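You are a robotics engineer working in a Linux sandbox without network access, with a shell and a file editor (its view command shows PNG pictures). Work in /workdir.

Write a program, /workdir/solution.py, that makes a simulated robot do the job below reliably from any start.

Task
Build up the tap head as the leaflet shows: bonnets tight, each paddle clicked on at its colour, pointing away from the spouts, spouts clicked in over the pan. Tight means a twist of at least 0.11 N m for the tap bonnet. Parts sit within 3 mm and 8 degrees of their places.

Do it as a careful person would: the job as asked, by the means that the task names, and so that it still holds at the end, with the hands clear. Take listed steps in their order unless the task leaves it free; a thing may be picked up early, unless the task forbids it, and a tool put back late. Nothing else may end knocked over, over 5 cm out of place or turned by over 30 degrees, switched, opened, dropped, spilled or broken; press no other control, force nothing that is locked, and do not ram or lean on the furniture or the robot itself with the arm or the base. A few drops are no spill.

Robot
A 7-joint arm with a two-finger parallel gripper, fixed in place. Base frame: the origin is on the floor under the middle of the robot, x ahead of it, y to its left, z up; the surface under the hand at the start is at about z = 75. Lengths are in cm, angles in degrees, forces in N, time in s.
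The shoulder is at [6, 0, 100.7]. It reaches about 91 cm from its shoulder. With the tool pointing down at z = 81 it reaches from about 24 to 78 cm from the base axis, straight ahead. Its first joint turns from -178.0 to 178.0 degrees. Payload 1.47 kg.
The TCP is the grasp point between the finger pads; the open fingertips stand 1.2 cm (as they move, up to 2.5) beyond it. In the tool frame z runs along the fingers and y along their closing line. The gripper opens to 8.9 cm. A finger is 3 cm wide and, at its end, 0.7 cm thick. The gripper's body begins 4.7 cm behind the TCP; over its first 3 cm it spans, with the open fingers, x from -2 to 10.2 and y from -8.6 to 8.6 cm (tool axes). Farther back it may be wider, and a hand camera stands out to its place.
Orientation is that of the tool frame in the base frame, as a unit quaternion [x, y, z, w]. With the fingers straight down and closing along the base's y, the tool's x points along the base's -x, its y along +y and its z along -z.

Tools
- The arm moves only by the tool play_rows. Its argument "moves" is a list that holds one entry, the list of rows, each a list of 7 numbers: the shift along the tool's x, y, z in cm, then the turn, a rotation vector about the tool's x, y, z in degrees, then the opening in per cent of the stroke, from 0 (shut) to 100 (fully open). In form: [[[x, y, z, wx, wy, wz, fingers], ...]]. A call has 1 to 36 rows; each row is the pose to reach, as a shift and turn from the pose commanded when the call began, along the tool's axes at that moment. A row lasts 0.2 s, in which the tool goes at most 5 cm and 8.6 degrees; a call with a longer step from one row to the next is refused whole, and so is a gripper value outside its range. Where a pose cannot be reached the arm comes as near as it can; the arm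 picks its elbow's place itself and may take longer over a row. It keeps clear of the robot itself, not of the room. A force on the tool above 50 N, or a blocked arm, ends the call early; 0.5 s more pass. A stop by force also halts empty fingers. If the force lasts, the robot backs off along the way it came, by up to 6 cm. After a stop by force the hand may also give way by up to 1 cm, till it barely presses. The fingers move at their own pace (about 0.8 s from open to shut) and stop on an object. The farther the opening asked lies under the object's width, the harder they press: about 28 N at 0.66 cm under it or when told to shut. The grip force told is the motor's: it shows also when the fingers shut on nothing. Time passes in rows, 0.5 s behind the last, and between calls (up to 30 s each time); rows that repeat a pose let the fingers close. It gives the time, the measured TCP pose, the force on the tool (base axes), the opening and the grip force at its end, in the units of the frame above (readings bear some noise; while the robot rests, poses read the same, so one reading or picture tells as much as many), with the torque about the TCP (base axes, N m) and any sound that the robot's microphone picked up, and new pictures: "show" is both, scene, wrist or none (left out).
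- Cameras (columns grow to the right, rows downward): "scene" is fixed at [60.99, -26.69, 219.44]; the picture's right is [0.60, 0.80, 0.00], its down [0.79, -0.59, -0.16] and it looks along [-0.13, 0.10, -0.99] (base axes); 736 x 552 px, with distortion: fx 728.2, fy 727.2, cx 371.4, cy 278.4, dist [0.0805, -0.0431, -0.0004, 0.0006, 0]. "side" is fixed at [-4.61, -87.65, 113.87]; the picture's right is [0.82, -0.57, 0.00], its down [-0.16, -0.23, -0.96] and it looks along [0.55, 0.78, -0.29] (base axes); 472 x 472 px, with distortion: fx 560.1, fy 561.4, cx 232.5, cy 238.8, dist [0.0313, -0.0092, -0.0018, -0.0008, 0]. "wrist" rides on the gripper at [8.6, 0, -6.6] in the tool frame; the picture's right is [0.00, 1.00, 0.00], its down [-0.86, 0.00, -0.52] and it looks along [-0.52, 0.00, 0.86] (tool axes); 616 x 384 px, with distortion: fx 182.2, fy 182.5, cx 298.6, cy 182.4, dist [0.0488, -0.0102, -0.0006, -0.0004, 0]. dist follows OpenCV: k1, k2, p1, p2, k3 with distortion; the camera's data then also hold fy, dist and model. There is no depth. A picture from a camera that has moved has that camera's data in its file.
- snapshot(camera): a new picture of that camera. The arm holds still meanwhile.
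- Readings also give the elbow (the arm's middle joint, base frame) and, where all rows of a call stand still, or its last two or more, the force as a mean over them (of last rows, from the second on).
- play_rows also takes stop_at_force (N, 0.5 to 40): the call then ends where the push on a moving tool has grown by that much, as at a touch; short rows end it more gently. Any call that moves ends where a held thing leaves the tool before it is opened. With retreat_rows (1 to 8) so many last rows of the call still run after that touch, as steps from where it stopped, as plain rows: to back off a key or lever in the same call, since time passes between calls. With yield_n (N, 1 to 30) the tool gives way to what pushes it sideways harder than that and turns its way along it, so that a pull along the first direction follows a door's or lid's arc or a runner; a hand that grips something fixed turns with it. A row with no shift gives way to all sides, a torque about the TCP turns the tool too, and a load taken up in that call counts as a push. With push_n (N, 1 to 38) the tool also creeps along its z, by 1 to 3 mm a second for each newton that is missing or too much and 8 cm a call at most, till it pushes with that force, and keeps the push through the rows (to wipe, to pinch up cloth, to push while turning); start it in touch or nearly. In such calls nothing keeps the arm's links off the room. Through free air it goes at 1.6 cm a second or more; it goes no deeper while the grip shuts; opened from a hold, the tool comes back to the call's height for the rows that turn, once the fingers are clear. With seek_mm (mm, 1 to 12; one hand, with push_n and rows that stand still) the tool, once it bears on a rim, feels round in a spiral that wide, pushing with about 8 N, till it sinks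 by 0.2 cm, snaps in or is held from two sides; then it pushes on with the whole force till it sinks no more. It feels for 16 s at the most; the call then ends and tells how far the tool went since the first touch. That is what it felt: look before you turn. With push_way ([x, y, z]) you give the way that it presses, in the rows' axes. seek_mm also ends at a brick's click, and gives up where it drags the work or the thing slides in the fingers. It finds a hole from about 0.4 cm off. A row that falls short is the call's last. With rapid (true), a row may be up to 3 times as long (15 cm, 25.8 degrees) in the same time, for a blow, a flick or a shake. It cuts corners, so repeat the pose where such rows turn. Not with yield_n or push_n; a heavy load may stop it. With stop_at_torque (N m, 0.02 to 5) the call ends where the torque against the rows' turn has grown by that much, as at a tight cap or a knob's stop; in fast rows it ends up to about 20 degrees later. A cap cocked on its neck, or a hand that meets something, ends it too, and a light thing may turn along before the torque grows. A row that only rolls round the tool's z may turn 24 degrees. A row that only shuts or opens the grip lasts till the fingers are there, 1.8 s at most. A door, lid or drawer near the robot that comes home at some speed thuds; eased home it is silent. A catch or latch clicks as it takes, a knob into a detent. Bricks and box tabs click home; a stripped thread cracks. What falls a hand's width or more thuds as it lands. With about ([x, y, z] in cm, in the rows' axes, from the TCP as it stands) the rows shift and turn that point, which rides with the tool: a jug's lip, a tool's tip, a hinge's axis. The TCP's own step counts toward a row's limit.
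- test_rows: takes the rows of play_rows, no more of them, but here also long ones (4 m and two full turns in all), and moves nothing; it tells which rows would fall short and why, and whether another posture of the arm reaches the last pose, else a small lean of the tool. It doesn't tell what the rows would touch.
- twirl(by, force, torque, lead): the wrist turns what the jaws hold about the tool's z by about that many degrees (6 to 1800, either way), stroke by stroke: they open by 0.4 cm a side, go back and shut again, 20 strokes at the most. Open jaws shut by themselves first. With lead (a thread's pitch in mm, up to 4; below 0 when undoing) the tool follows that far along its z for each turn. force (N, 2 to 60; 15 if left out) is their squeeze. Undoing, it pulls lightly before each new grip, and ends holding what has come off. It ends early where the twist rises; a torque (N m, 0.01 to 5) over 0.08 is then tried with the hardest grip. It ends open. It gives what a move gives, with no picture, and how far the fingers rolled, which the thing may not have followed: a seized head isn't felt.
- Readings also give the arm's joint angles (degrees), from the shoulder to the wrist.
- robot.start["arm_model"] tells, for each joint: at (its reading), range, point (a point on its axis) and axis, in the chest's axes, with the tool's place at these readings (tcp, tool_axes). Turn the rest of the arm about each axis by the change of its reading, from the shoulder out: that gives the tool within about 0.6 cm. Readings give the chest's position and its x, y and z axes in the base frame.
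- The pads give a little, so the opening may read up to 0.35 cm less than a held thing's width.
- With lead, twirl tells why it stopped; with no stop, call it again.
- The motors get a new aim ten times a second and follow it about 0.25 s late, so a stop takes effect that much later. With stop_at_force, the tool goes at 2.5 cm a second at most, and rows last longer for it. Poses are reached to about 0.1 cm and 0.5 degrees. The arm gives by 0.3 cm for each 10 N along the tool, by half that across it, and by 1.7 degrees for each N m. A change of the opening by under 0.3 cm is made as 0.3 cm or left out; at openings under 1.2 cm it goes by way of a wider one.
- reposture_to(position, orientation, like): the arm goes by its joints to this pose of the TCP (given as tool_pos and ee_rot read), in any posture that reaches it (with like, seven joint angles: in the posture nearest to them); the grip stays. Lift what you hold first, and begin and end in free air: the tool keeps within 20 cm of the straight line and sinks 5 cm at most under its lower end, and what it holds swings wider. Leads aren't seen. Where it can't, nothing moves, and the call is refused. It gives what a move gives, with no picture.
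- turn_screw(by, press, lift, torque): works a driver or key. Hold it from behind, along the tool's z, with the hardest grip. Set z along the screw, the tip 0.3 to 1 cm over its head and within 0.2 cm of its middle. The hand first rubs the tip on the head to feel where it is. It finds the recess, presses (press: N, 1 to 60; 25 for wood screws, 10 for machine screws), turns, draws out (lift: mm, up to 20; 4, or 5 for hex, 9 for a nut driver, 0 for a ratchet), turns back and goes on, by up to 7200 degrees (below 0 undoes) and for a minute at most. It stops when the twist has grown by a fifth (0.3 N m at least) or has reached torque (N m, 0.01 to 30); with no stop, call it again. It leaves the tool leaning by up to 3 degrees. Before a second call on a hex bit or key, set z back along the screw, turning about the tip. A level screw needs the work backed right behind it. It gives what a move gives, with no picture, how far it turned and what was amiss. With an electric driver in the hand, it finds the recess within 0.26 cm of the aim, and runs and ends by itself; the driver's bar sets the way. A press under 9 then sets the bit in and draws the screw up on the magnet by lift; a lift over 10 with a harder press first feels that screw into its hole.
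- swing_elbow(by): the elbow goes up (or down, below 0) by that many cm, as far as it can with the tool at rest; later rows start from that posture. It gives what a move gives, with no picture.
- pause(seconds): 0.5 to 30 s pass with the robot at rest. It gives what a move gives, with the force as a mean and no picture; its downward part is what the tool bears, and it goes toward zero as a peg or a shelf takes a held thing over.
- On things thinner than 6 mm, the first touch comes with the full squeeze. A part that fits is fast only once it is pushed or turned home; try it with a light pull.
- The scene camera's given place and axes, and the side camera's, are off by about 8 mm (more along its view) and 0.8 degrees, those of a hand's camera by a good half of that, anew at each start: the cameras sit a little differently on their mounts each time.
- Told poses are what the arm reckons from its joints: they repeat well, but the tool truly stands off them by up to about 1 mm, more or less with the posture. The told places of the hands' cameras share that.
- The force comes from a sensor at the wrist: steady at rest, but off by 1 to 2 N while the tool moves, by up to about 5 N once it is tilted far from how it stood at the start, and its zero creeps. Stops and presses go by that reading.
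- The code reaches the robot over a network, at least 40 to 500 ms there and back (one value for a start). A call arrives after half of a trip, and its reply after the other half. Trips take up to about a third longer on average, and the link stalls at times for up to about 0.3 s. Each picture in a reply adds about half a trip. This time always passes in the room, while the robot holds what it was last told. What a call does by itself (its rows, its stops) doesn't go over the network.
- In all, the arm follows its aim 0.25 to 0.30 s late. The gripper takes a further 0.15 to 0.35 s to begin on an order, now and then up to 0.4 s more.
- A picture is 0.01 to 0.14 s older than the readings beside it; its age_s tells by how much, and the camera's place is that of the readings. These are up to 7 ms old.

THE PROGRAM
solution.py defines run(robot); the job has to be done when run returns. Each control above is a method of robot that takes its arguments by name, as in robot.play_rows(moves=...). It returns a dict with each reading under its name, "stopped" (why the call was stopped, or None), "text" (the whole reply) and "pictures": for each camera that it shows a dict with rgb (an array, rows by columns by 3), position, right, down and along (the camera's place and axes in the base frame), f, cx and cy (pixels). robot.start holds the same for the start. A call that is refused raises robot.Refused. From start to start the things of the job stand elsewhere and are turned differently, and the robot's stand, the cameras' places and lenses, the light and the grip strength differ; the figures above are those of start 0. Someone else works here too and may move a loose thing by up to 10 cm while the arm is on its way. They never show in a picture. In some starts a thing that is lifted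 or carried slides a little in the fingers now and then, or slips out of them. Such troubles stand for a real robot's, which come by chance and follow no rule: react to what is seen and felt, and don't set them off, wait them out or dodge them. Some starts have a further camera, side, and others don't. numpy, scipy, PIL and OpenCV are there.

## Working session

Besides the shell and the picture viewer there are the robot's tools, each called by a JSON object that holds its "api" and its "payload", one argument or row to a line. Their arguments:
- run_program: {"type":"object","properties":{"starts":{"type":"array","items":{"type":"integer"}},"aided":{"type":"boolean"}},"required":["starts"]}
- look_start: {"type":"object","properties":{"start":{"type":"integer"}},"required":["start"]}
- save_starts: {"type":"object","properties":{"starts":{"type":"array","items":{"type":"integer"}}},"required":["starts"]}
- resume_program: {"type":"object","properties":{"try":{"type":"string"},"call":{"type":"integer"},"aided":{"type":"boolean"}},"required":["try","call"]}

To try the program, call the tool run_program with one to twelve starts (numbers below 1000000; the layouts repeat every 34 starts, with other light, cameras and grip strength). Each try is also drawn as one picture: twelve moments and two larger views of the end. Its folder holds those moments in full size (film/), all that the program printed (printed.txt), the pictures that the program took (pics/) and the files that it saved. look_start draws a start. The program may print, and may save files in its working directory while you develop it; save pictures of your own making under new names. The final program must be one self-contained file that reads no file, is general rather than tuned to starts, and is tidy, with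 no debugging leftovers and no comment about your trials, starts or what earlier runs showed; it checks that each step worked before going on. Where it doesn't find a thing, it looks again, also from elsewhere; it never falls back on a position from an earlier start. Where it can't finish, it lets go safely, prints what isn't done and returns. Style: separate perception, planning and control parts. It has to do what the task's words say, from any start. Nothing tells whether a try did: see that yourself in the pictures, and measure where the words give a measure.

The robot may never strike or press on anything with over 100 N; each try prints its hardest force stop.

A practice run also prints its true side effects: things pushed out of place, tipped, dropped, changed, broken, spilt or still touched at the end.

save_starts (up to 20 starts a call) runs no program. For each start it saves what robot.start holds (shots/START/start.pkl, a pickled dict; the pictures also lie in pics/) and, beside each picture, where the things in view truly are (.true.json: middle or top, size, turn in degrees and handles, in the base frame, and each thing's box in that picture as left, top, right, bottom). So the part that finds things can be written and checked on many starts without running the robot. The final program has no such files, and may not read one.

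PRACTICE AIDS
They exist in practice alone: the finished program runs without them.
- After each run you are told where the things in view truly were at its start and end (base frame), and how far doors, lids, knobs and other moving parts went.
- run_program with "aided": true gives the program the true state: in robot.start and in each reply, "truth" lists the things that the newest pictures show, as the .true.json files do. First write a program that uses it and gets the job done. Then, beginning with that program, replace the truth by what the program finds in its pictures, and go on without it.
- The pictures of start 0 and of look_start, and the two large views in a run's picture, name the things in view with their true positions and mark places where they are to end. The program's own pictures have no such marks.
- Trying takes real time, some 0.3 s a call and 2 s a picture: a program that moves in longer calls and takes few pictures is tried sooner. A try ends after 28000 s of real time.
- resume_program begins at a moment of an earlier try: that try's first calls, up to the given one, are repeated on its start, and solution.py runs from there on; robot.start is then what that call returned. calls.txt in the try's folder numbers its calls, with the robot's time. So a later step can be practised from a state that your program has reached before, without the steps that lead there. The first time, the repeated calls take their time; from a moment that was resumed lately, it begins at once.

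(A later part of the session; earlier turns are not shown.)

```bash
cd /workdir && cat src/00_head* src/05_kinds* src/10_view*
```

```text
"""Builds up the dispenser tap head: pan, grille, plungers, springs, bonnets, paddles, spouts.

Lengths are in cm, angles in degrees, forces in N. The file has four parts: geometry,
perception (hand camera), planning (grasps, free places, paths) and control (arm and job).
"""
import heapq
from contextlib import suppress
from dataclasses import dataclass, field, replace
from functools import cached_property, lru_cache, partial
from itertools import cycle, islice, product

import cv2
import numpy as np
from scipy.optimize import least_squares
from scipy.spatial import ConvexHull
from scipy.spatial.transform import Rotation

# =============================================================================
# Geometry
# =============================================================================

UP = np.array([0.0, 0.0, 1.0])
TOOL_DOWN = np.diag([-1.0, 1.0, -1.0])
BENCH_Z = 75.0
FULL_OPENING = 8.87

# The tap head, in its own frame: origin on the bench under the middle valve,
# x away from the pan, y along the row of valves.
VALVE_YS = (8.5, 0.0, -8.5)
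DECK_Z = 4.0
NECK_Z = 6.9
GRILLE_Z, PLUNGER_Z, SPRING_Z, PADDLE_Z, SPOUT_Z = 1.0, 4.6, 5.8, 7.8, 2.7      # the feet of the fitted parts
THREAD_START_Z, THREAD_END_Z, THREAD_LEAD_MM = 6.6, 6.0, 2.0                     # likewise for a bonnet
MARK_X, MARK_DY, MARK_SIDE = -2.4, -2.8, 1.4
SOCKET_X, SOCKET_RADIUS = -4.0, 0.55
POCKET_X, POCKET_Z = -10.2, 0.6
STATION_HALF_WIDTH = 44.0                        # tape lines part it from the next stations
COLOURS = ("red", "yellow", "blue")


class Trouble(Exception):
    """A step did not work out."""


def unit(v):
    return np.asarray(v, float) / np.linalg.norm(v)


def wrap(angle):
    return (angle + 180.0) % 360.0 - 180.0


def heading(v):
    return float(np.degrees(np.arctan2(v[1], v[0])))


def turn(vector):
    """Rotation matrix of a rotation vector in degrees."""
    return cv2.Rodrigues(np.radians(np.asarray(vector, float)))[0]


def turn_vector(matrix):
    return Rotation.from_matrix(matrix).as_rotvec(degrees=True)


def about_z(angle):
    return turn([0.0, 0.0, angle])


def tool_axes(yaw, pitch=0.0):
    """Fingers down; the hand camera trails the heading `yaw` and rises with `pitch`."""
    return about_z(yaw) @ TOOL_DOWN @ turn([0.0, pitch, 0.0])


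def fingertip_reach(opening):
    """How far the fingertips stand beyond the TCP: they swing on 5.5 cm links."""
    return float(np.sqrt(5.5 ** 2 - (opening / 2 - 0.89) ** 2)) - 3.0


@dataclass(frozen=True)
class Pose:
    p: np.ndarray
    R: np.ndarray

    @staticmethod
    def flat(x, y, z, yaw=0.0):
        return Pose(np.array([x, y, z], float), about_z(yaw))

    @property
    def yaw(self):
        return heading(self.R[:, 0])

    def at(self, points):
        return np.asarray(points, float) @ self.R.T + self.p

    def local(self, points):
        return (np.asarray(points, float) - self.p) @ self.R

    def inverse(self):
        return Pose(-self.R.T @ self.p, self.R.T)

    def __matmul__(self, other):
        return Pose(self.at(other.p), self.R @ other.R)

    def shifted(self, offset):
        return Pose(self.p + np.asarray(offset, float), self.R)

    def raised(self, height):
        return self.shifted(height * UP)

    def at_height(self, z):
        return self.raised(z - self.p[2])


def box(x, y, z):
    return np.array([[a, b, c] for a in x for b in y for c in z], float)


def ring(radius, z, count=24):
    a = np.arange(count) * 2 * np.pi / count
    return np.stack([radius * np.cos(a), radius * np.sin(a), np.full(count, float(z))], 1)


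def cylinder(radius, low, high):
    return np.vstack([ring(radius, low), ring(radius, high)])


def finger_solids(opening):
    """Convex pieces of the two fingers and their links, in the tool frame: end, shank, knuckle, link."""
    pad, tip = opening / 2, fingertip_reach(opening)
    elbow_y, elbow_z = 4.8 + 0.43 * opening, -3.0 - 0.24 * opening
    one = [box((-1.5, 1.5), (pad, pad + 0.7), (tip - 1.8, tip)),
           box((-1.5, 1.5), (pad, pad + 1.15), (tip - 5.4, tip - 1.8)),
           box((-1.8, 1.8), (pad + 0.3, pad + 1.6), (tip - 5.4, tip - 4.1)),
           np.vstack([box((-1.8, 1.8), (pad + 0.3, pad + 1.6), (tip - 5.2,)),
                      box((-1.8, 1.8), (elbow_y,), (elbow_z,)), box((-1.8, 1.8), (1.0, elbow_y), (-6.2,))])]
    return one + [solid * [1, -1, 1] for solid in one]


HAND_BODY = [box((-2.5, 3.2), (-5.2, 5.2), (-14.5, -4.7)),       # palm
             box((-5.4, -2.5), (-1.9, 1.9), (-11.6, -7.2)),      # the box on its back
             box((7.2, 10.4), (-2.3, 2.3), (-9.7, -5.5)),        # camera
             box((3.2, 8.0), (-0.8, 0.8), (-12.5, -7.5)),        # its stalk
             cylinder(5.4, -17.0, -14.5), cylinder(4.8, -29.0, -17.0)]




def tube(path, radius):
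    """Convex pieces of a round tube along a path of (x, z) points."""
    path = np.asarray(path, float)
    along = np.gradient(path, axis=0)
    hoops = [ring(radius, 0, 12) @ turn([0, np.degrees(np.arctan2(dx, dz)), 0]).T + [x, 0, z]
             for (x, z), (dx, dz) in zip(path, along)]
    return [np.vstack(pair) for pair in zip(hoops, hoops[1:])]


@dataclass(frozen=True, eq=False)
class Kind:
    """A sort of thing. Its frame stands under its axis and lies as the head's does once it is fitted."""
    name: str
    solids: list                                 # its bulk, in convex pieces
    looks: list                                  # groups of convex pieces whose outlines show as edges
    round: bool = False                          # the same from all sides
    falls: tuple = ()                            # how it lies once it has fallen over: turns about x, then y

    @cached_property
    def rests(self):
        """Its pose on a level surface for each way that it can lie; the first is upright."""
        turns = [turn([0, dip, 0]) @ turn([roll, 0, 0]) for roll, dip in ((0, 0),) + self.falls]
        return [Pose(-(np.vstack(self.solids) @ R[2]).min() * UP, R) for R in turns]

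    def laid(self, rest, spot):
        """Its pose when it lies in one of its rests, with its middle over a spot."""
        return spot @ self.rests[rest].shifted(Thing(self, self.rests[rest]).middle * [-1, -1, 0])


@dataclass(eq=False)
class Thing:
    kind: Kind
    pose: Pose
    colour: str = ""
    support: float = 0.0                         # how well pictures bear its pose out, 0 to 1

    @property
    def solids(self):
        return [self.pose.at(solid) for solid in self.kind.solids]

    @property
    def middle(self):
        corners = np.vstack(self.solids)
        return (corners.min(0) + corners.max(0)) / 2

    @property
    def bottom(self):
        return np.vstack(self.solids)[:, 2].min()

    @property
    def top(self):
        return np.vstack(self.solids)[:, 2].max()

    @property
    def name(self):
        return f"{self.colour} {self.kind.name}".strip()

    @property
    def rest(self):
        """Which of its kind's rests it is nearest to."""
        return int(np.argmax([rest.R[2] @ self.pose.R[2] for rest in self.kind.rests]))

    @property
    def upright(self):
        return self.rest == 0

    def settled(self, floor):
        """The thing as it comes to lie when it is let go just over a level floor."""
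        yaw = (self.pose @ self.kind.rests[self.rest].inverse()).yaw
        return replace(self, pose=self.kind.laid(self.rest, Pose.flat(*self.middle[:2], floor, yaw)))


def face(half_x, half_y, z):
    return box((-half_x, half_x), (-half_y, half_y), (z,))


def slab(half_x, half_y, low, high):
    return box((-half_x, half_x), (-half_y, half_y), (low, high))


SPOUT_PATH = [(0, 2.3), (0, 4.6)] + [(3 * np.cos(a) - 3, 4.9 + 3 * np.sin(a)) for a in np.linspace(0, np.pi, 9)]
SPOUT_SOLIDS = [cylinder(0.5, 0, 1.7), cylinder(0.8, 1.7, 2.3)] + tube(SPOUT_PATH + [(-6, 4.4)], 0.5)
PLUNGER_SOLIDS = [cylinder(0.8, 0, 1.0), cylinder(0.3, 1.0, 4.6)]
PADDLE_SOLIDS = [cylinder(1.08, 0, 1.85),
                 np.vstack([box((0.5,), (-0.8, 0.8), (0.08, 1.72)), box((4.72,), (-0.8, 0.8), (0.08, 0.82))])]

PAN = Kind("pan", [slab(2.8, 12.0, 0, 2.0)], [[face(2.77, 11.97, 2.0)]])
GRILLE = Kind("grille", [slab(2.35, 11.55, 0, 1.7), slab(1.6, 0.3, 1.7, 3.2)], [[face(2.35, 11.52, 1.65)]])
PLUNGER = Kind("plunger", PLUNGER_SOLIDS, [PLUNGER_SOLIDS], round=True, falls=((98, 0),))
SPRING = Kind("spring", [cylinder(0.7, 0, 1.5)], [[cylinder(0.7, 0, 1.5)], [ring(0.52, 1.5)]],
              round=True, falls=((90, 0),))
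BONNET = Kind("bonnet", [cylinder(1.57, 0, 1.8)],
              [[cylinder(1.57, 0, 1.8)], [ring(1.57, 1.8)], [ring(0.38, 1.8)]], round=True)
PADDLE = Kind("paddle", PADDLE_SOLIDS, [PADDLE_SOLIDS], falls=((90, 3.4), (-90, 3.4), (180, 16)))
SPOUT = Kind("spout", SPOUT_SOLIDS, [SPOUT_SOLIDS[1:]], falls=((92.5, -2.2), (-92.5, -2.2)))
RACK = Kind("spout rack", [slab(2.0, 9.0, 0, 1.8)], [[face(2.0, 9.0, 1.8)]])
PEG_PLATE = Kind("peg plate", [slab(2.0, 8.0, 0, 1.0)], [[face(2.0, 8.0, 1.0)]])
RACK_HOLES, RACK_FLOOR = (-6.0, 0.0, 6.0), 0.1
SPOUT_LEAN = 3.0                                 # a spout leans toward its outlet in the rack's loose hole
BLOCK = box((-5.95, 2.7), (-13.4, 13.4), (0, DECK_Z))
LUGS = box((-6.0, -3.4), (-15.5, 15.5), (0, 0.7))
POCKET = [box((-13.6, -5.95), (-13.4, 13.4), (0, POCKET_Z))] + [box(x, y, (0, 1.25)) for x, y in (
    ((-13.6, -13.1), (-13.4, 13.4)), ((-7.2, -5.95), (-13.4, 13.4)),
    ((-13.6, -5.95), (-13.4, -12.1)), ((-13.6, -5.95), (12.1, 13.4)))]
VALVES = [cylinder(radius, DECK_Z, top) + [0, y, 0] for y in VALVE_YS for radius, top in ((1.5, 5.5), (1.18, NECK_Z))]
TAP_HEAD = Kind("tap head", [BLOCK, LUGS] + POCKET + VALVES, [])


# =============================================================================
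# Perception: pictures
# =============================================================================

@dataclass
class Rig:
    """What is known of the hand camera; refined once the tap head has been seen."""
    mount: Pose                                  # the told camera frame in the tool frame
    error: Pose = field(default_factory=lambda: Pose(np.zeros(3), np.eye(3)))
    wood: np.ndarray = None                      # chroma of the bench top
    white: np.ndarray = None                     # chroma of the tap head's deck


def told_camera(picture):
    u, _, vt = np.linalg.svd(np.array([picture["right"], picture["down"], picture["along"]]).T)
    return Pose(np.array(picture["position"], float), u @ vt)


def told_tool(reading):
    return Pose(np.array(reading["tool_pos"], float), Rotation.from_quat(reading["ee_rot"]).as_matrix())


def chroma(rgb):
    """Log ratios red/green and blue/green, which shade and exposure leave alone."""
    log = np.log(np.asarray(rgb, np.float32) + 6.0)
    return np.stack([log[..., 0] - log[..., 1], log[..., 2] - log[..., 1]], -1)


def ramp(value, zero, one):
    return np.clip((value - zero) / (one - zero), 0.0, 1.0).astype(np.float32)


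def lookup(image, pixels, outside=0.0):
    """Bilinear samples of an image at an array of (column, row) positions."""
    flat = np.asarray(pixels, np.float32).reshape(-1, 2)
    count = len(flat)
    grid = np.resize(flat, (count // 1024 + 1, min(count, 1024), 2))
    values = cv2.remap(image, grid, None, cv2.INTER_LINEAR,
                       borderMode=cv2.BORDER_CONSTANT, borderValue=(outside,) * 4)
    values = values.reshape((-1,) + image.shape[2:])[:count]
    return values.reshape(pixels.shape[:-1] + image.shape[2:])


def plane_grid(pose, half_x, half_y, step):
    """Points on the x-y plane of a pose; the first index runs along its x."""
    xs, ys = (np.arange(-round(h / step), round(h / step) + 1) * step for h in (half_x, half_y))
    x, y = np.meshgrid(xs, ys, indexing="ij")
    return pose.at(np.stack([x, y, np.zeros_like(x)], -1))


class View:
    """One picture of the hand camera with its geometry."""

    def __init__(self, picture, opening, rig):
        self.rgb = np.asarray(picture["rgb"], np.float32)[..., :3]
        self.told = told_camera(picture)
        self.opening, self.rig = opening, rig
        self.focal = np.array([picture["f"], picture.get("fy", picture["f"])], float)
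        self.centre = np.array([picture["cx"], picture["cy"]], float)
        self.dist = np.array(picture.get("dist", np.zeros(5)), float)
        self._maps = {}

    @property
    def camera(self):
        return self.told @ self.rig.error

    @property
    def tool(self):
        return self.told @ self.rig.mount.inverse()

    def project(self, points, camera=None):
        q = (camera or self.camera).local(points)
        depth = np.maximum(q[..., 2], 0.1)
        x, y = q[..., 0] / depth, q[..., 1] / depth
        r2 = np.minimum(x * x + y * y, 4.0)
        k1, k2, p1, p2, k3 = self.dist
        gain = 1 + r2 * (k1 + r2 * (k2 + r2 * k3))
        bent = np.stack([x * gain + 2 * p1 * x * y + p2 * (r2 + 2 * x * x),
                         y * gain + p1 * (r2 + 2 * y * y) + 2 * p2 * x * y], -1)
        return np.where(q[..., 2:] > 0.1, np.clip(bent, -20, 20) * self.focal + self.centre, -4000.0)

    def on_level(self, pixels, z):
        """Where the rays through some pixels meet the level z."""
        bent = (np.asarray(pixels, float).reshape(-1, 1, 2) - self.centre) / self.focal
        straight = cv2.undistortPointsIter(bent, np.eye(3), self.dist, None, None, (3, 30, 1e-6))
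        rays = np.c_[straight.reshape(-1, 2), np.ones(len(bent))] @ self.camera.R.T
        return self.camera.p + rays * ((z - self.camera.p[2]) / np.minimum(rays[:, 2:], -1e-3))

    def sample(self, image, points, outside=0.0):
        return lookup(image, self.project(points), outside)

    def paint(self, solids, grow=0):
        """Mask of the pixels that some convex solids cover."""
        mask = np.zeros(self.rgb.shape[:2], np.uint8)
        for solid in solids:
            pixels = self.project(solid)
            pixels = pixels[pixels[:, 0] > -3999]
            if len(pixels) > 2:
                hull = cv2.convexHull(np.round(pixels * 16).astype(np.int32))
                cv2.fillConvexPoly(mask, hull, 1, shift=4)
        return cv2.dilate(mask, np.ones((2 * grow + 1,) * 2, np.uint8))

    def map(self, name):
        """A per-pixel map by its name in PIXEL_MAPS, worked out once."""
        if name not in self._maps:
            self._maps[name] = PIXEL_MAPS[name](self)
        return self._maps[name]

    def forget(self):
        self._maps.clear()


def open_map(view):
    """1 where the hand itself does not block the picture."""
    body = box((-2.0, 3.9), (-5.5, 5.5), (-4.7, -7.0))
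    solids = [view.tool.at(s) for s in finger_solids(view.opening) + [body]]
    return 1.0 - view.paint(solids, 1 if view.rig.wood is not None else 10).astype(np.float32)


def tint_map(view):
    """Chroma as (u, v): anything grey is near (0, 0), the bench's wood near (1, 0)."""
    dx, dy = view.rig.wood - view.rig.white
    return ((view.map("chroma") - view.rig.white) @ np.array([[dx, -dy], [dy, dx]]) / (dx * dx + dy * dy)).astype(np.float32)


def solid_map(view):
    """1 where something other than the bench's wood shows."""
    u, v = np.moveaxis(view.map("tint"), -1, 0)
    other = np.maximum.reduce([ramp(u, 0.7, 0.35), ramp(np.abs(v), 0.18, 0.45), ramp(u, 1.45, 1.9)])
    light = view.map("light")
    around = cv2.medianBlur(light.astype(np.uint8), 31).astype(np.float32) + 5
    other = np.maximum(other, ramp(light / around, 0.55, 0.35))
    return cv2.morphologyEx(other, cv2.MORPH_CLOSE, np.ones((3, 3), np.uint8))


def shine_map(view):
    """High on thin streaks, light or dark, such as chrome shows."""
    light = view.map("light")
    streaks = np.abs(light - cv2.medianBlur(light.astype(np.uint8), 15)) / view.map("level")
    return cv2.GaussianBlur(np.minimum(streaks, 0.5), (0, 0), 1.5)


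PIXEL_MAPS = {
    "open": open_map,
    "chroma": lambda view: chroma(cv2.GaussianBlur(view.rgb, (0, 0), 0.6)),
    "light": lambda view: view.rgb.mean(-1),
    "level": lambda view: float(np.percentile(view.map("light"), 70)),
    "tint": tint_map,
    "solid": solid_map,
    "shine": shine_map,
    "dark": lambda view: ramp(cv2.GaussianBlur(view.map("light"), (0, 0), 2.0) / view.map("level"), 0.7, 0.55),
}
```

```bash
cd /workdir && cat src/20_* src/25_* src/27_*
```

```text
# =============================================================================
# Perception: the tap head, which also serves to calibrate the hand camera
# =============================================================================

@dataclass
class Head:
    pose: Pose
    colours: tuple                               # colour of each valve, in the order of VALVE_YS

    def spot(self, x, y, z):
        return self.pose @ Pose.flat(x, y, z)


def mark_strength(rgb, colour):
    """How strongly pixels show a mark's colour; linear, so that edges stay in place."""
    red, green, blue = np.moveaxis(rgb, -1, 0)
    return {"red": red - green, "yellow": (red + green) / 2 - blue, "blue": blue - red}[colour]


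def mark_candidates(view):
    """For each colour, the places on the deck's level of small blobs amid something pale."""
    points = plane_grid(Pose.flat(*view.camera.p[:2], BENCH_Z + DECK_Z), 48, 48, 0.25)
    rgb = view.sample(view.rgb, points)
    around = chroma(cv2.medianBlur(rgb.astype(np.uint8), 15))
    red, blue = np.moveaxis(chroma(cv2.blur(rgb, (3, 3))) - around, -1, 0)
    pale = (np.abs(around[..., 0] - around[..., 1]) < 0.45) & (view.sample(view.map("open"), points) > 0.99)
    found = []
    for mask in ((red > 0.3) & (blue > -0.3), (blue < -0.35) & (red < 0.35), blue - red > 0.3):
        count, labels, stats, _ = cv2.connectedComponentsWithStats((mask & pale).astype(np.uint8))
        found.append([points[labels == k].mean(0) for k in range(1, count) if 9 < stats[k, cv2.CC_STAT_AREA] < 80])
    return found


def shows_sockets(view, pose):
    """Whether a plain deck with three dark spout sockets lies at a pose."""
    deck = view.sample(view.map("light"), pose.at([[x, y, DECK_Z] for x in (-0.5, 1) for y in (-4.25, 4.25)]))
    holes = [view.sample(view.map("light"), plane_grid(pose @ Pose.flat(SOCKET_X, y, DECK_Z), 0.6, 0.6, 0.2)).min()
             for y in VALVE_YS]
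    return deck.min() > 0.6 * deck.max() and max(holes) < 0.7 * np.median(deck)


def find_head(view, shoulder):
    """The tap head from its three colour marks in a row, or None."""
    found = mark_candidates(view)
    best, best_misfit = None, 0.9
    for index in np.ndindex(*(len(places) for places in found)):
        marks = np.array([places[i] for places, i in zip(found, index)])
        middle = marks.mean(0)
        along = np.linalg.svd(marks - middle)[2][0]
        if np.cross(middle - shoulder, along)[2] < 0:
            along = -along
        order = np.argsort(-(marks @ along))
        misfit = np.linalg.norm(marks[order] - middle - np.outer(VALVE_YS, along), axis=1).max()
        if misfit < best_misfit:
            pose = Pose.flat(*middle, heading(along) - 90) @ Pose.flat(-MARK_X, -MARK_DY, -DECK_Z)
            if shows_sockets(view, pose):
                best, best_misfit = Head(pose, tuple(COLOURS[i] for i in order)), misfit
    return best


def blob_centre(view, spot, strength, area, search):
    """Pixel of the middle of a flat patch of known area near a spot, or None if it isn't whole."""
    step = 0.06
    points = plane_grid(spot, search, search, step)
    pixels = view.project(points)
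    value = strength(lookup(view.rgb, pixels))
    value = value - np.median(value)
    peak = np.percentile(value, 100 * (1 - 0.4 * area / (2 * search) ** 2))
    if peak < 12:
        return None
    count, labels, stats, _ = cv2.connectedComponentsWithStats((value > peak / 2).astype(np.uint8))
    label = 1 + np.argmin(np.abs(stats[1:count, cv2.CC_STAT_AREA] * step ** 2 - area))
    sides = stats[label, 2:4] * step
    if abs(stats[label, cv2.CC_STAT_AREA] * step ** 2 / area - 1) > 0.3 or sides.max() > 1.3 * sides.min():
        return None
    near = cv2.dilate((labels == label).astype(np.uint8), np.ones((7, 7), np.uint8))
    if (lookup(view.map("open"), pixels)[near > 0] < 0.99).any():
        return None
    weight = ramp(value / peak, 0.25, 0.75) * near
    return view.project((points * weight[..., None]).sum((0, 1)) / weight.sum())


def head_features(view, head, search=1.4):
    """(point in the head's frame, pixel) of each colour mark and spout socket that shows whole."""
    wanted = []
    for y, colour in zip(VALVE_YS, head.colours):
        wanted.append(((MARK_X, y + MARK_DY, DECK_Z), lambda rgb, c=colour: mark_strength(rgb, c),
                       MARK_SIDE ** 2, search))
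        wanted.append(((SOCKET_X, y, DECK_Z), lambda rgb: -rgb.mean(-1),
                       np.pi * SOCKET_RADIUS ** 2, search - 0.3))
    seen = [(np.array(point), blob_centre(view, head.spot(*point), *how)) for point, *how in wanted]
    return [(point, pixel) for point, pixel in seen if pixel is not None]


def calibrate(views, head, rig):
    """Fits the camera's mounting error and the head's pose together. Gives the misfit in pixels."""
    def unpack(v):
        return Pose(v[:3], turn(v[3:6])), Pose.flat(*v[6:])

    prior = np.array([0.6, 0.6, 0.8, 0.8, 0.8, 0.8])
    values = np.r_[rig.error.p, turn_vector(rig.error.R), head.pose.p, head.pose.yaw]
    misfit = np.inf
    for search in (2.4, 1.4, 1.4):
        seen = [(view, *map(np.array, zip(*found))) for view in views
                if (found := head_features(view, head, search))]
        if sum(len(points) for _, points, _ in seen) < 2 * len(views):
            return np.inf

        def residuals(v):
            error, pose = unpack(v)
            off = [(view.project(pose.at(points), view.told @ error) - pixels).ravel()
                   for view, points, pixels in seen]
            return np.concatenate(off + [0.3 * v[:6] / prior, [0.3 * (v[8] - BENCH_Z) / 0.15]])

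        result = least_squares(residuals, values, loss="soft_l1", f_scale=0.4)
        values, misfit = result.x, float(np.median(np.abs(result.fun)))
        rig.error, head.pose = unpack(values)
    return misfit


def learn_colours(views, head, rig):
    """Takes the chroma of the deck and of the bench from pictures of the head."""
    deck = head.pose.at([[x, y, DECK_Z] for x in (-1, 0, 1) for y in (-12, -4.25, 4.25, 12)])
    bench = plane_grid(head.spot(-8, 0, 0), 18, 35, 1.0).reshape(-1, 3)
    whites, others = [], []
    for view in views:
        for points, samples in ((deck, whites), (bench, others)):
            samples.append(view.sample(view.map("chroma"), points)[view.sample(view.map("open"), points) > 0.99])
        view.forget()
    rig.white = np.median(np.vstack(whites), 0)
    others = np.vstack(others)
    rig.wood = np.median(others[(others - rig.white) @ [1.0, -1.0] > 0.35], 0)




# =============================================================================
# Perception: fitting a thing's outline to pictures
# =============================================================================

def outline(view, solids):
    """Points on the outline of some convex solids that a view shows, and their outward pixel directions."""
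    eye = view.camera.p

    def flatten(points):
        return (points[:, :2] - eye[:2]) / np.maximum(eye[2] - points[:, 2:], 0.5) * view.focal[0]

    hulls = [solid[cv2.convexHull(flatten(solid).astype(np.float32), returnPoints=False)[:, 0]] for solid in solids]
    points, normals = [], []
    for hull in hulls:
        loop = np.vstack([hull, hull[:1]])
        lengths = np.r_[0, np.cumsum(np.linalg.norm(np.diff(flatten(loop), axis=0), axis=1))]
        marks = np.arange(0.7, lengths[-1] - 0.1, 1.5)
        here, ahead = (np.stack([np.interp(m, lengths, c) for c in loop.T], 1) for m in (marks, marks + 0.1))
        bare = np.ones(len(here), bool)
        for other in hulls:
            if other is not hull:
                corners = flatten(other)
                sides = np.roll(corners, -1, 0) - corners
                inward = sides[:, ::-1] * [-1, 1] / (np.linalg.norm(sides, axis=1, keepdims=True) + 1e-9)
                bare &= (flatten(here) @ inward.T - (corners * inward).sum(1)).min(1) < -0.3
        along = view.project(ahead) - view.project(here)
        points.append(here[bare])
        normals.append((along[:, ::-1] * [-1, 1] / (np.linalg.norm(along, axis=1, keepdims=True) + 1e-9))[bare])
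    points, normals = np.vstack(points), np.vstack(normals)
    pixels = view.project(points)
    shown = np.all([lookup(view.map("open"), pixels + t * normals) > 0.99 for t in (-2, 3)], 0)
    return points[shown], normals[shown]


def edge_profiles(view, pixels, normals, offsets):
    """How much each offset along each normal looks like an edge; changes of hue count most."""
    inner, outer = (lookup(view.rgb, pixels[:, None] + normals[:, None] * (offsets + shift)[:, None])
                    for shift in (-0.9, 0.9))
    grey = (inner - outer).mean(-1, keepdims=True)
    contrast = np.linalg.norm(inner - outer - grey, axis=-1) + 0.3 * np.abs(grey[..., 0])
    return np.tanh(contrast / (0.25 * view.map("level")))


def fit_outline(kind, pose, views, freedoms, rounds=2):
    """Moves a pose till the thing's outline lies on edges. Gives the pose and how well edges bear it out.

    Each freedom is (shift, turn) in the base frame: the farthest that the pose may be off in that way.
    """
    def moved(pose, amounts):
        shift, spin = np.tensordot(amounts, freedoms, 1)
        return Pose(pose.p + shift, turn(spin) @ pose.R)

    freedoms = np.array(freedoms, float)
    count, support = len(freedoms), 0.0
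    lattice = np.array(list(np.ndindex(*[9 if count < 4 else 5] * count)), float)
    lattice = 2 * lattice / lattice.max() - 1
    for _ in range(rounds):
        seen = []
        for view in views:
            points, normals = map(np.vstack, zip(*(outline(view, [pose.at(s) for s in group]) for group in kind.looks)))
            pixels, own = view.project(points), pose.local(points)
            slopes = [((view.project(moved(pose, 0.1 * e).at(own)) - pixels) * normals).sum(1) * 10 for e in np.eye(count)]
            seen.append((view, pixels, normals, np.array(slopes).T))
        slopes = np.vstack([s[3] for s in seen])
        if len(slopes) < 10:
            return pose, 0.0
        reach = np.ceil(1.4 * np.abs(slopes).sum(1).max())
        offsets = np.arange(-reach, reach + 0.1, 0.25)
        edges = np.vstack([edge_profiles(*s[:3], offsets) for s in seen if len(s[1])]).astype(np.float32)
        amounts = np.zeros(count)
        for size in (1.0, 0.3, 0.09):
            blur = max(2.4, size * np.percentile(np.abs(slopes), 90) * 0.7)
            smooth = cv2.GaussianBlur(edges, (0, 0), blur, sigmaY=1e-3)
            trials = amounts + size * lattice
            columns = np.clip(np.round((trials @ slopes.T + reach) * 4).astype(int), 0, len(offsets) - 1)
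            scores = smooth[np.arange(len(slopes)), columns].mean(1)
            best = np.argmax(scores - 0.005 * (trials ** 2).sum(1))
            amounts, support = trials[best], float(scores[best])
        pose, freedoms = moved(pose, amounts), freedoms * 0.4
    return pose, support


def on_bench(kind, upright, shift, spin):
    """The freedoms of a thing that rests on something level."""
    still = np.zeros(3)
    ways = [([shift, 0, 0], still), ([0, shift, 0], still)]
    return ways if kind.round and upright else ways + [(still, spin * UP)]


def support_of(thing, view):
    """How well a view bears out a thing's pose. A long thing's ends must show as well as its sides."""
    pose, support = fit_outline(thing.kind, thing.pose, [view], on_bench(thing.kind, True, 0.08, 0.3), 1)
    if thing.kind in (PAN, GRILLE):
        points, normals = outline(view, [pose.at(solid) for solid in thing.kind.looks[0]])
        ends = np.abs(pose.local(points)[:, 0]) < thing.kind.looks[0][0][:, 0].max() - 0.3
        if ends.sum() > 8:
            edges = edge_profiles(view, view.project(points[ends]), normals[ends], np.arange(-1.0, 1.1, 0.5))
            print("   ends", round(support, 2), round(float(edges.mean(0).max()), 2))  # DEV
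            return min(support, float(edges.mean(0).max()))
    return support


# =============================================================================
# Perception: springs, seen closely from above
# =============================================================================

COIL_STEP = 0.05                                 # cell size of the flattened picture
COIL_PITCH = 0.25
HELIX_ANGLE = -3.6


def offset(image, shift):
    """The flattened picture as it is at some shift (cm) from each cell."""
    warp = np.c_[np.eye(2), -np.asarray(shift)[1::-1] / COIL_STEP]
    return cv2.warpAffine(image, warp, image.shape[::-1], borderMode=cv2.BORDER_REPLICATE)


def ring_scores(light):
    """How much each cell looks like the middle of a bright coil round a darker hole."""
    smooth = cv2.GaussianBlur(light, (0, 0), 0.8)
    sides = []
    for direction in ring(1.0, 0, 20):
        hole, coil, outside = (offset(smooth, direction * radius) for radius in (0.40, 0.61, 0.82))
        sides.append(0.6 * np.tanh((coil - hole) / 0.2) + 0.4 * np.tanh(np.abs(coil - outside) / 0.2))
    return np.sort(sides, 0)[:13].mean(0)


def stripe_scores(light):
    """How strongly the turns of a lying spring show round each cell, and the heading across them."""
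    detail = cv2.GaussianBlur(light, (0, 0), 0.7) - cv2.GaussianBlur(light, (0, 0), 2.0)
    x, y = np.indices(light.shape) * COIL_STEP
    scores, directions = [], ring(1.0, 0, 48)[:24]
    for along in directions:
        phase = (2 * np.pi / COIL_PITCH * (x * along[0] + y * along[1])).astype(np.float32)
        across = np.cross(UP, along)
        waves = [cv2.GaussianBlur(detail * f(phase), (0, 0), 2.2) for f in (np.cos, np.sin)]
        waves = [sum(offset(wave, across * side) for side in (-0.3, -0.1, 0.1, 0.3)) / 4 for wave in waves]
        turns = [np.hypot(*(offset(wave, along * step) for wave in waves)) for step in np.arange(-0.5, 0.6, 0.25)]
        scores.append(1 / np.mean(1 / (np.array(turns) + 1e-3), 0))
    scores = np.array(scores)
    weights = np.maximum(scores - 0.6 * scores.max(0), 0)
    doubled = np.tensordot((directions @ [1, 1j, 0]) ** 2, weights, 1)
    return scores.max(0) / 0.04, np.angle(doubled, deg=True) / 2


def springs_in(view, area, half_x, half_y, floor_at):
    """The springs, standing or lying, that a close view shows on a patch round a pose; the clearest first."""
    points = plane_grid(area.raised(1.4), half_x + 1, half_y + 1, COIL_STEP)
    light = np.log(view.sample(view.map("light"), points) + 0.15 * view.map("level"))
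    shown = cv2.erode(view.sample(view.map("open"), points), disc(15), borderValue=0) > 0.99
    rings, (stripes, headings) = ring_scores(light), stripe_scores(light)
    found = []
    for scores, least in ((stripes, 0.9), (rings, 0.56 - 0.35 * (1 - steepness(view, area.p)))):
        peaks = (scores == cv2.dilate(scores, disc(25))) & (scores > least) & shown
        for cell in sorted(map(tuple, np.argwhere(peaks)), key=lambda cell: -scores[cell]):
            near = np.linalg.norm(points - points[cell], axis=-1) < (0.15 if scores is rings else 0.5)
            weights = near * np.maximum(scores - 0.8 * scores[cell], 0)
            seen = np.tensordot(weights, points, 2) / weights.sum()
            floor = floor_at(seen)
            top = view.on_level(view.project(seen), floor + (1.4 if scores is rings else 1.25))[0]
            pose = Pose.flat(*top[:2], floor)
            if scores is stripes:
                pose = SPRING.laid(1, Pose.flat(*pose.p, area.yaw + headings[cell] + HELIX_ANGLE + 90))
            spring = Thing(SPRING, pose, support=float(scores[cell]))
            if all(np.linalg.norm(spring.middle - other.middle) > 1.25 for other in found):
                found.append(spring)
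    return found
```

```bash
cd /workdir && cat src/30_* src/35_*
```

```text
# =============================================================================
# Perception: what lies on the bench
# =============================================================================

def disc(width):
    return cv2.getStructuringElement(cv2.MORPH_ELLIPSE, (width, width))


def stamp(shape, outlines, grow=0):
    image = np.zeros(shape, np.uint8)
    for points in outlines:
        cv2.fillConvexPoly(image, cv2.convexHull(np.round(points * 16).astype(np.int32)), 1, shift=4)
    return cv2.dilate(image, disc(2 * grow + 1))


def blobs(mask):
    """The (column, row) cells of each connected patch of a mask."""
    count, labels = cv2.connectedComponents(mask.astype(np.uint8))
    cells = np.argwhere(labels)
    return [cells[labels[tuple(cells.T)] == k, ::-1] for k in range(1, count)]


def steepness(view, points):
    rays = view.camera.p - points
    return rays[..., 2] / np.linalg.norm(rays, axis=-1)


def best_views(views, points, count=4):
    """The views that show some points best: whole, near and from above."""
    def worth(view):
        middle = points.mean(0)
        shown = (view.sample(view.map("open"), points) > 0.99).mean()
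        return shown ** 2 * max(steepness(view, middle) - 0.45, 0) / np.linalg.norm(view.camera.p - middle)

    return [view for view in sorted(views, key=worth, reverse=True)[:count] if worth(view) > 0]


class Grid:
    """Square cells over the station, laid out along the head's axes."""
    STEP = 0.2
    HALF = np.array([36.0, 62.0])
    SHAPE = tuple(2 * round(half / 0.2) + 1 for half in HALF)

    def __init__(self, head):
        self.frame = head.spot(-5, 0, 0)

    def cells(self, points):
        """(column, row) of some points."""
        return ((self.frame.local(points)[..., :2] + self.HALF) / self.STEP)[..., ::-1]

    def place(self, cell, yaw=0.0):
        return self.frame @ Pose.flat(*(np.asarray(cell)[::-1] * self.STEP - self.HALF), 0.0, yaw)

    def cover(self, solids, grow=0.0):
        return stamp(self.SHAPE, [self.cells(solid) for solid in solids], round(grow / self.STEP)) > 0


class Ground(Grid):
    """The footprints of all things: the cells where no good view sees wood. What is explained gets erased."""

    def __init__(self, views, head):
        super().__init__(head)
        self.views = views
        points = plane_grid(self.frame.raised(0.8), *self.HALF, self.STEP)
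        self.pixels = [view.project(points).astype(np.float32) for view in views]
        worth = np.array([lookup(view.map("open"), pixels) * steepness(view, points)
                          for view, pixels in zip(views, self.pixels)])
        self.order = np.argsort(-worth, 0)[:4]
        self.usable = np.take_along_axis(worth, self.order, 0) > 0.5
        self.explained = [np.zeros(view.rgb.shape[:2], np.uint8) for view in views]

        self.solid = np.where(self.usable, self.layers("solid"), 1.0).min(0).astype(np.float32)
        self.dark = np.where(self.usable, self.layers("dark"), 1.0).min(0).astype(np.float32)
        shine = np.where(self.usable, self.layers("shine"), np.nan)
        self.shine = np.nan_to_num(np.sort(shine, 0)[1]).astype(np.float32)
        self.colour = colour_masks(self.layers("tint")[0] * self.usable[0, ..., None])
        floor = (self.solid > 0.5).mean(1) > 0.9
        self.bench = np.convolve(floor, np.ones(7), "same")[:, None] == 0
        self.solid *= self.bench * ~tape_cells(self.colour["yellow"] & (self.solid > 0.3))

    def layers(self, name, images=None):
        """A pixel map as each cell's best views show it."""
        images = images or [view.map(name) for view in self.views]
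        layers = np.array([lookup(image, pixels) for image, pixels in zip(images, self.pixels)])
        return np.take_along_axis(layers, self.order.reshape(self.order.shape + (1,) * (layers.ndim - 3)), 0)

    def erase(self, solids):
        for view, explained in zip(self.views, self.explained):
            explained |= view.paint(solids, 2)
        hidden = (self.layers(None, self.explained) > 0) | ~self.usable
        self.solid[hidden.all(0) & self.usable[0] | self.cover(solids, 0.3)] = 0.0

    def heights(self):
        """How high the things not yet explained may be: low in front, and as steep as a leaflet at the back.

        Off the bench there is a token height, so that nothing gets set down there.
        """
        footprints = cv2.morphologyEx(((self.solid > 0.5) & self.usable[0]).astype(np.uint8), cv2.MORPH_OPEN, disc(9))
        back = np.arange(self.SHAPE[0]) * self.STEP - self.HALF[0] - 7.0
        return np.where(self.bench, footprints * np.clip(1.75 * back, 5.0, 27.0)[:, None], 0.25).astype(np.float32)

    def matches(self, kind, evidence):
        """The poses at which a long thing's footprint stands out, the best first."""
        evidence = cv2.morphologyEx(evidence, cv2.MORPH_CLOSE, disc(5))[::2, ::2]
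        scores = []
        for yaw in range(0, 180, 3):
            inside = stamp((73, 73), [(kind.solids[0] @ about_z(yaw).T)[:, 1::-1] * 0.95 / (2 * self.STEP) + 36])
            band = cv2.dilate(inside, disc(7)) - cv2.dilate(inside, disc(3))
            scores.append(cv2.filter2D(evidence, -1, inside / inside.sum() - band / band.sum()))
        best = np.max(scores, 0)
        while best.max() > 0.45:
            column, row = cv2.minMaxLoc(best)[3]
            yield self.place((2 * column, 2 * row), 3 * np.argmax([score[row, column] for score in scores]))
            cv2.circle(best, (column, row), 8, 0.0, -1)

    def patches(self, colour, smallest, largest):
        """The middle of each footprint of a colour and an area, turned along its length."""
        mask = cv2.morphologyEx(self.solid * self.colour[colour], cv2.MORPH_CLOSE, disc(5))
        found = []
        for cells in blobs(cv2.blur(mask, (3, 3)) > 0.35):
            if smallest < len(cells) * self.STEP ** 2 < largest:
                along = np.linalg.svd(cells - cells.mean(0), full_matrices=False)[2][0]
                found.append(self.place(cells.mean(0), heading(along[::-1])))
        return found

    def glints(self, barred):
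        """(strength, place) of small spots that shine like chrome, outside of some barred cells."""
        lines = np.maximum(*(cv2.morphologyEx(self.shine, cv2.MORPH_OPEN, np.ones(shape, np.uint8))
                             for shape in ((1, 17), (17, 1))))
        spots = cv2.GaussianBlur(self.shine - lines, (0, 0), 2.2)
        peaks = (spots == cv2.dilate(spots, disc(13))) & (spots > 0.03) & self.bench & ~barred
        return [(float(spots[row, column]), self.place((column, row))) for row, column in np.argwhere(peaks)]


def tape_cells(yellow):
    """The cells of long yellow lines, but for those on which something yellow lies."""
    yellow = yellow.astype(np.uint8)
    runs = cv2.blur(cv2.dilate(yellow, np.ones((1, 3), np.uint8)).astype(np.float32), (1, 61)) > 0.8
    lines = cv2.dilate(runs.astype(np.uint8), np.ones((81, 3), np.uint8))
    beside = cv2.morphologyEx(yellow * (1 - lines), cv2.MORPH_OPEN, np.ones((3, 2), np.uint8))
    return (yellow * lines * (1 - cv2.dilate(beside, np.ones((1, 21), np.uint8)))) > 0


def colour_masks(tint):
    u, v = np.moveaxis(tint, -1, 0)
    return {"red": v > 1.5, "orange": (v > 0.25) & (v <= 1.5), "yellow": (u > 1.2) & (v < -0.1),
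            "blue": u < -0.9, "grey": (u > -0.9) & (u < 1.2) & (np.abs(v) <= 0.25)}


def settle(kind, guesses, views, shift=0.5, spin=8.0):
    """The thing at the best of some guessed poses, after fitting."""
    best = Thing(kind, guesses[0])
    for guess in guesses:
        thing = Thing(kind, guess)
        seen = best_views(views, np.vstack(thing.solids)[::3])
        if seen:
            thing.pose, thing.support = fit_outline(kind, guess, seen, on_bench(kind, thing.upright, shift, spin))
            best = max(best, thing, key=lambda t: t.support)
    return best


def hole_shows(pose, views):
    """How surely, from 0 to 1, some views show a dark hole in the middle of a paddle hub's face at a pose."""
    depths = [0.0]
    centres = plane_grid(pose, 0.3, 0.3, 0.1).reshape(-1, 1, 3)
    for view in views:
        facing = unit(view.camera.p - pose.p) @ pose.R[:, 2]
        if facing > 0.3 and (view.sample(view.map("open"), pose.at(ring(1.1, 0))) > 0.99).all():
            hole, rim = (view.sample(view.map("light"), centres + ring(r, 0, 12) @ pose.R.T) for r in (0.14, 0.68))
            depths.append((1 - hole.mean(1) / (np.sort(rim, 1)[:, 1] + 1)).max())
    return float(ramp(np.max(depths), 0.15, 0.4))


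def find_paddle(spot, views):
    """The paddle, lying in any way, whose footprint has its middle and its length at a spot."""
    def likelihood(paddle):
        under, top = paddle.pose @ Pose(np.zeros(3), turn([180, 0, 0])), paddle.pose @ Pose.flat(0, 0, 1.85)
        return paddle.support + 0.2 * (hole_shows(under, near) - hole_shows(top, near)) + 0.05 * paddle.upright

    near, turned = best_views(views, spot.p[None]), [spot, spot @ Pose.flat(0, 0, 0, 180)]
    return max((settle(PADDLE, [PADDLE.laid(rest, place) for place in turned], views, 0.8, 15.0)
                for rest in range(len(PADDLE.rests))), key=likelihood)


def find_plunger(spot, views):
    """The plunger, standing or lying, whose cup is at a spot."""
    lying = [spot @ Pose.flat(0, 0, 0, yaw) @ PLUNGER.rests[1].shifted([0, 0.5, 0]) for yaw in range(0, 360, 20)]
    return settle(PLUNGER, [spot] + lying, views, 0.5, 12.0)


def find_leaflet(ground):
    """The leaflet, in slices: it leans back at 60 degrees from its front edge."""
    solid = cv2.morphologyEx((ground.solid > 0.5).astype(np.uint8), cv2.MORPH_CLOSE, disc(7))
    solid = cv2.morphologyEx(solid, cv2.MORPH_OPEN, np.ones((33, 33), np.uint8))
    columns = np.abs(np.arange(Grid.SHAPE[1]) * Grid.STEP - Grid.HALF[1]) < STATION_HALF_WIDTH - 2
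    cells = max(blobs(solid * columns * (np.arange(Grid.SHAPE[0]) > Grid.SHAPE[0] // 2)[:, None]), key=len, default=[])
    if len(cells) * Grid.STEP ** 2 < 300:
        return []
    front = np.array([(c, cells[cells[:, 0] == c, 1].min()) for c in np.unique(cells[:, 0])])
    dy, dx, *middle = cv2.fitLine(front[10:-10].astype(np.float32), cv2.DIST_WELSCH, 0, 0.01, 0.01).ravel()
    edge = ground.place(middle, heading([dx * np.sign(dy), abs(dy)]) - 90)
    spread = edge.local([ground.place(cell).p for cell in cells[::7]])
    sides = spread[spread[:, 0] < 7, 1]
    slices = [box((x, 22.0), (sides.min() - 0.2, sides.max() + 0.2), (0, 1.75 * (x + 0.6))) for x in np.arange(0, 15, 0.5)]
    return [Thing(Kind("leaflet", slices, []), edge)]


def find_long_things(ground, wanted):
    """The pan and the grille, if they are still loose, and the two dark holders."""
    things = []
    for kinds in ((PAN,), (RACK, PEG_PLATE), (RACK, PEG_PLATE), (GRILLE,)):
        kinds = [kind for kind in kinds if kind in wanted and kind not in [thing.kind for thing in things]]
        if kinds:
            evidence = {PAN: ground.solid * (1 - ground.dark), GRILLE: np.maximum(ground.solid, ground.dark * ground.bench)}
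            for guess in islice(ground.matches(kinds[0], evidence.get(kinds[0], ground.solid)), 3):
                thing = max((settle(kind, [guess], ground.views, 0.8, 3.0) for kind in kinds), key=lambda t: t.support)
                if thing.support > 0.3:
                    things.append(thing)
                    ground.erase(thing.solids)
                    ground.dark[ground.cover(thing.solids, 1.0)] = 0.0
                    break
    return things


def find_spouts(rack, views):
    """The spouts that stand in a rack."""
    found = []
    arch = np.array([[x, 0, z] for x, z in SPOUT_PATH[3:-1]])
    for hole in RACK_HOLES:
        guesses = [rack.pose @ Pose.flat(0, hole, RACK_FLOOR, yaw) @ Pose(np.zeros(3), turn([0, -SPOUT_LEAN, 0]))
                   for yaw in range(0, 360, 10)]
        seen = best_views(views, guesses[0].p + ring(4, 7, 8), 6)
        shine = [np.mean([view.sample(view.map("shine"), pose.at(arch)) for view in seen]) for pose in guesses]
        pose, support = fit_outline(SPOUT, guesses[int(np.argmax(shine))], seen, [(np.zeros(3), 8 * UP)])
        if support > 0.22:
            found.append(Thing(SPOUT, pose, support=support))
    return found


def floor_height(point, things):
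    """The level that a small part at some place must be resting on."""
    tops = [BENCH_Z]
    for thing in things:
        if thing.kind in (TAP_HEAD, PEG_PLATE, RACK, GRILLE):
            spot = thing.pose.local(point)[:2]
            tops += [thing.pose.p[2] + solid[:, 2].max() for solid in thing.kind.solids
                     if (solid.min(0)[:2] < spot).all() and (spot < solid.max(0)[:2]).all()]
    return max(tops)


def find_springs(ground, things):
    """Whatever shines like a spring. Only a close look tells for sure, and whether it stands or lies."""
    head = things[0]
    barred = [solid for thing in things[1:] if thing.kind is not PEG_PLATE for solid in thing.solids]
    barred += [head.pose.at(solid) for solid in (BLOCK, LUGS, POCKET[0])]
    footprints = cv2.blur(ground.solid, (5, 5))
    found = []
    for strength, spot in ground.glints(ground.cover(barred, 0.3)):
        floor = floor_height(spot.p, things)
        if floor > BENCH_Z or lookup(footprints, ground.cells(spot.p[None]))[0] > 0.4:
            spring = settle(SPRING, [spot.at_height(floor)], ground.views)
            found.append(replace(spring, support=spring.support + strength))
    return [spring for spring in found if spring.support > 0.24]


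@dataclass
class Stock:
    """What is known to be on the bench."""
    head: Head
    fixed: list                                  # the tap head and what has been fitted to it
    loose: list = field(default_factory=list)
    unknown: np.ndarray = None                   # heights of all else, on the Grid
    letdowns: list = field(default_factory=list)     # (kind, place) where a part was not found or not got hold of

    @property
    def things(self):
        return self.fixed + self.loose

    @property
    def racks(self):
        return [thing for thing in self.loose if thing.kind is RACK]

    def beyond_tape(self, pose):
        return abs(self.head.pose.local(pose.p)[1]) - STATION_HALF_WIDTH

    def doubt(self, thing):
        self.letdowns.append((thing.kind, thing.middle))

    def doubts(self, thing):
        """How often a part of this kind was looked or reached for at this place in vain."""
        return sum(kind is thing.kind and np.linalg.norm(place - thing.middle) < 0.8 for kind, place in self.letdowns)

    def promise(self, thing):
        """How good a choice a thing is. Those beyond the tape rather belong to others, and a rack tips least
        if its middle spout is the last to go."""
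        balances = thing.kind is SPOUT and any(np.linalg.norm(rack.pose.p - thing.pose.p) < 2 for rack in self.racks)
        return thing.support - 0.25 * balances - 0.5 * self.doubts(thing) - 0.06 * max(self.beyond_tape(thing.pose) + 2, 0) - 0.3 * (not thing.upright)

    def update(self, views):
        """Finds all things in and near the station anew."""
        ground = Ground(views, self.head)
        ground.erase([solid for thing in self.fixed for solid in thing.solids])
        self.loose = find_leaflet(ground)
        ground.erase([solid for thing in self.loose for solid in thing.solids[::6]])
        self.loose += find_long_things(ground, {PAN, GRILLE, RACK, PEG_PLATE} - {thing.kind for thing in self.fixed})
        self.loose += [spout for rack in self.racks for spout in find_spouts(rack, views)]

        def keep(thing, least, colour=""):
            if thing.support > least and self.beyond_tape(thing.pose) < 10:
                self.loose.append(replace(thing, colour=colour))
                ground.erase(thing.solids)

        for colour in COLOURS:
            for spot in ground.patches(colour, 2.0, 20.0):
                keep(find_paddle(spot, views), 0.42, colour)
        for spot in ground.patches("orange", 0.4, 4.0):
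            keep(find_plunger(spot, views), 0.32)
        for spot in ground.patches("grey", 4.0, 12.0):
            keep(settle(BONNET, [spot], views), 0.4)
        for spring in find_springs(ground, self.things):
            keep(spring, 0.0)
        self.unknown = ground.heights()

    def check_springs(self, view, area, half_x, half_y):
        """Replaces the springs guessed on a patch by those that a close view shows there. Gives these."""
        found = springs_in(view, area, half_x, half_y, partial(floor_height, things=self.things))
        for guess in [thing for thing in self.loose if thing.kind is SPRING]:
            if any(np.linalg.norm(guess.middle - spring.middle) < 1.25 for spring in found):
                self.loose.remove(guess)
            elif (np.abs(area.local(guess.middle)[:2]) < [half_x, half_y]).all():
                self.loose.remove(guess)
                self.doubt(guess)
        self.loose += found
        return found

    def refit(self, thing, views, shift):
        """Fits a loose part's pose to close views. Gives how well the last of them bears it out."""
        if thing.kind is SPRING:
            if len(views) == 1:
                middle = thing.middle
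                found = self.check_springs(views[0], Pose.flat(*middle[:2], middle[2] - 0.7), shift, shift)
                if not found:
                    return 0.0
                nearest = min(found, key=lambda spring: np.linalg.norm(spring.middle - middle))
                thing.pose, thing.support = nearest.pose, nearest.support
                self.loose[self.loose.index(nearest)] = thing
                return thing.support
        elif thing.kind is SPOUT:
            rack = min(self.racks, key=lambda t: np.linalg.norm(t.pose.p - thing.pose.p))
            hole = rack.pose.inverse() @ thing.pose
            rack.pose, _ = fit_outline(RACK, rack.pose, views, on_bench(RACK, True, shift, 3.0))
            thing.pose, _ = fit_outline(SPOUT, rack.pose @ hole, views, [(np.zeros(3), 8 * UP)])
        else:
            spin = 3.0 if thing.kind in (PAN, GRILLE) else 10.0
            thing.pose, _ = fit_outline(thing.kind, thing.pose, views, on_bench(thing.kind, thing.upright, shift, spin))
        thing.support = support_of(thing, views[-1])
        return thing.support



# =============================================================================
# Perception: whether a part is at its place on the head
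# =============================================================================

def rim(half_x, half_y, z):
    """Points along the four sides of a rectangle, as many on each."""
    along = np.linspace(-0.8, 0.8, 12)
    return np.array([point for t in along for side in (-1, 1)
                     for point in ([side * half_x, t * half_y, z], [t * half_x, side * half_y, z])])


SLOTS = [(side, k * 1.16) for side in (-1, 1) for k in range(-9, 10) if k]
SHADING = {                                      # points that are lighter than their partners when seen from above
    PAN: (rim(2.62, 11.82, 2.0), rim(2.42, 11.6, 2.0)),
    GRILLE: (np.array([[side * x, y + dy, 1.8] for side, y in SLOTS for x, dy in ((2.0, 0), (1.6, 0.45), (1.6, -0.45))]),
             np.array([[side * x, y + dy, 1.8] for side, y in SLOTS for x, dy in ((1.7, 0), (1.6, 0.13), (1.6, -0.13))])),
}


def match_shading(thing, view, reach):
    """The pan or the grille at the pose, within some reach, at which its shading shows best."""
    light = np.log(view.map("light") + 0.1 * view.map("level"))

    def score(pose):
        lighter, darker = (view.sample(light, pose.at(points)) for points in SHADING[thing.kind])
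        return float(np.tanh((lighter - darker) / 0.3).mean())

    pose = thing.pose
    for size in (reach, reach / 4):
        steps = np.linspace(-size, size, 7)
        pose = max((pose @ Pose.flat(x, y, 0, 3 * yaw) for x, y, yaw in product(steps, steps, steps[::3])), key=score)
    return replace(thing, pose=pose, support=score(pose))


def fitted_part(part, view):
    """The part as a view from above shows it at or close by its place, or None."""
    def light(radius):
        return np.median(view.sample(view.map("light"), part.pose.at(ring(radius, 0.3))))

    if part.kind in (PLUNGER, SPRING):
        cup = part.pose.at(np.vstack([ring(radius, 1.0 if part.kind is PLUNGER else -0.2) for radius in (0.5, 0.6, 0.7)]))
        cup_shows = (view.sample(view.map("tint"), cup)[:, 1] > 0.25).mean() > 0.52
        return part if cup_shows == (part.kind is PLUNGER) else None
    if part.kind is BONNET:
        return part if light(0.78) > 0.75 * light(1.05) else None
    if part.kind in SHADING:
        seen = match_shading(part, view, 0.55)
    else:
        seen = replace(part)
        seen.pose, seen.support = fit_outline(part.kind, part.pose, [view], [(np.zeros(3), 20 * UP)])
    print("  fitted", part.name, round(seen.support, 2), part.pose.local(seen.pose.p).round(2), round(wrap(seen.pose.yaw - part.pose.yaw), 1))  # DEV
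    return seen if seen.support > {PAN: 0.56, GRILLE: 0.3, PADDLE: 0.5, SPOUT: 0.27}[part.kind] else None
```

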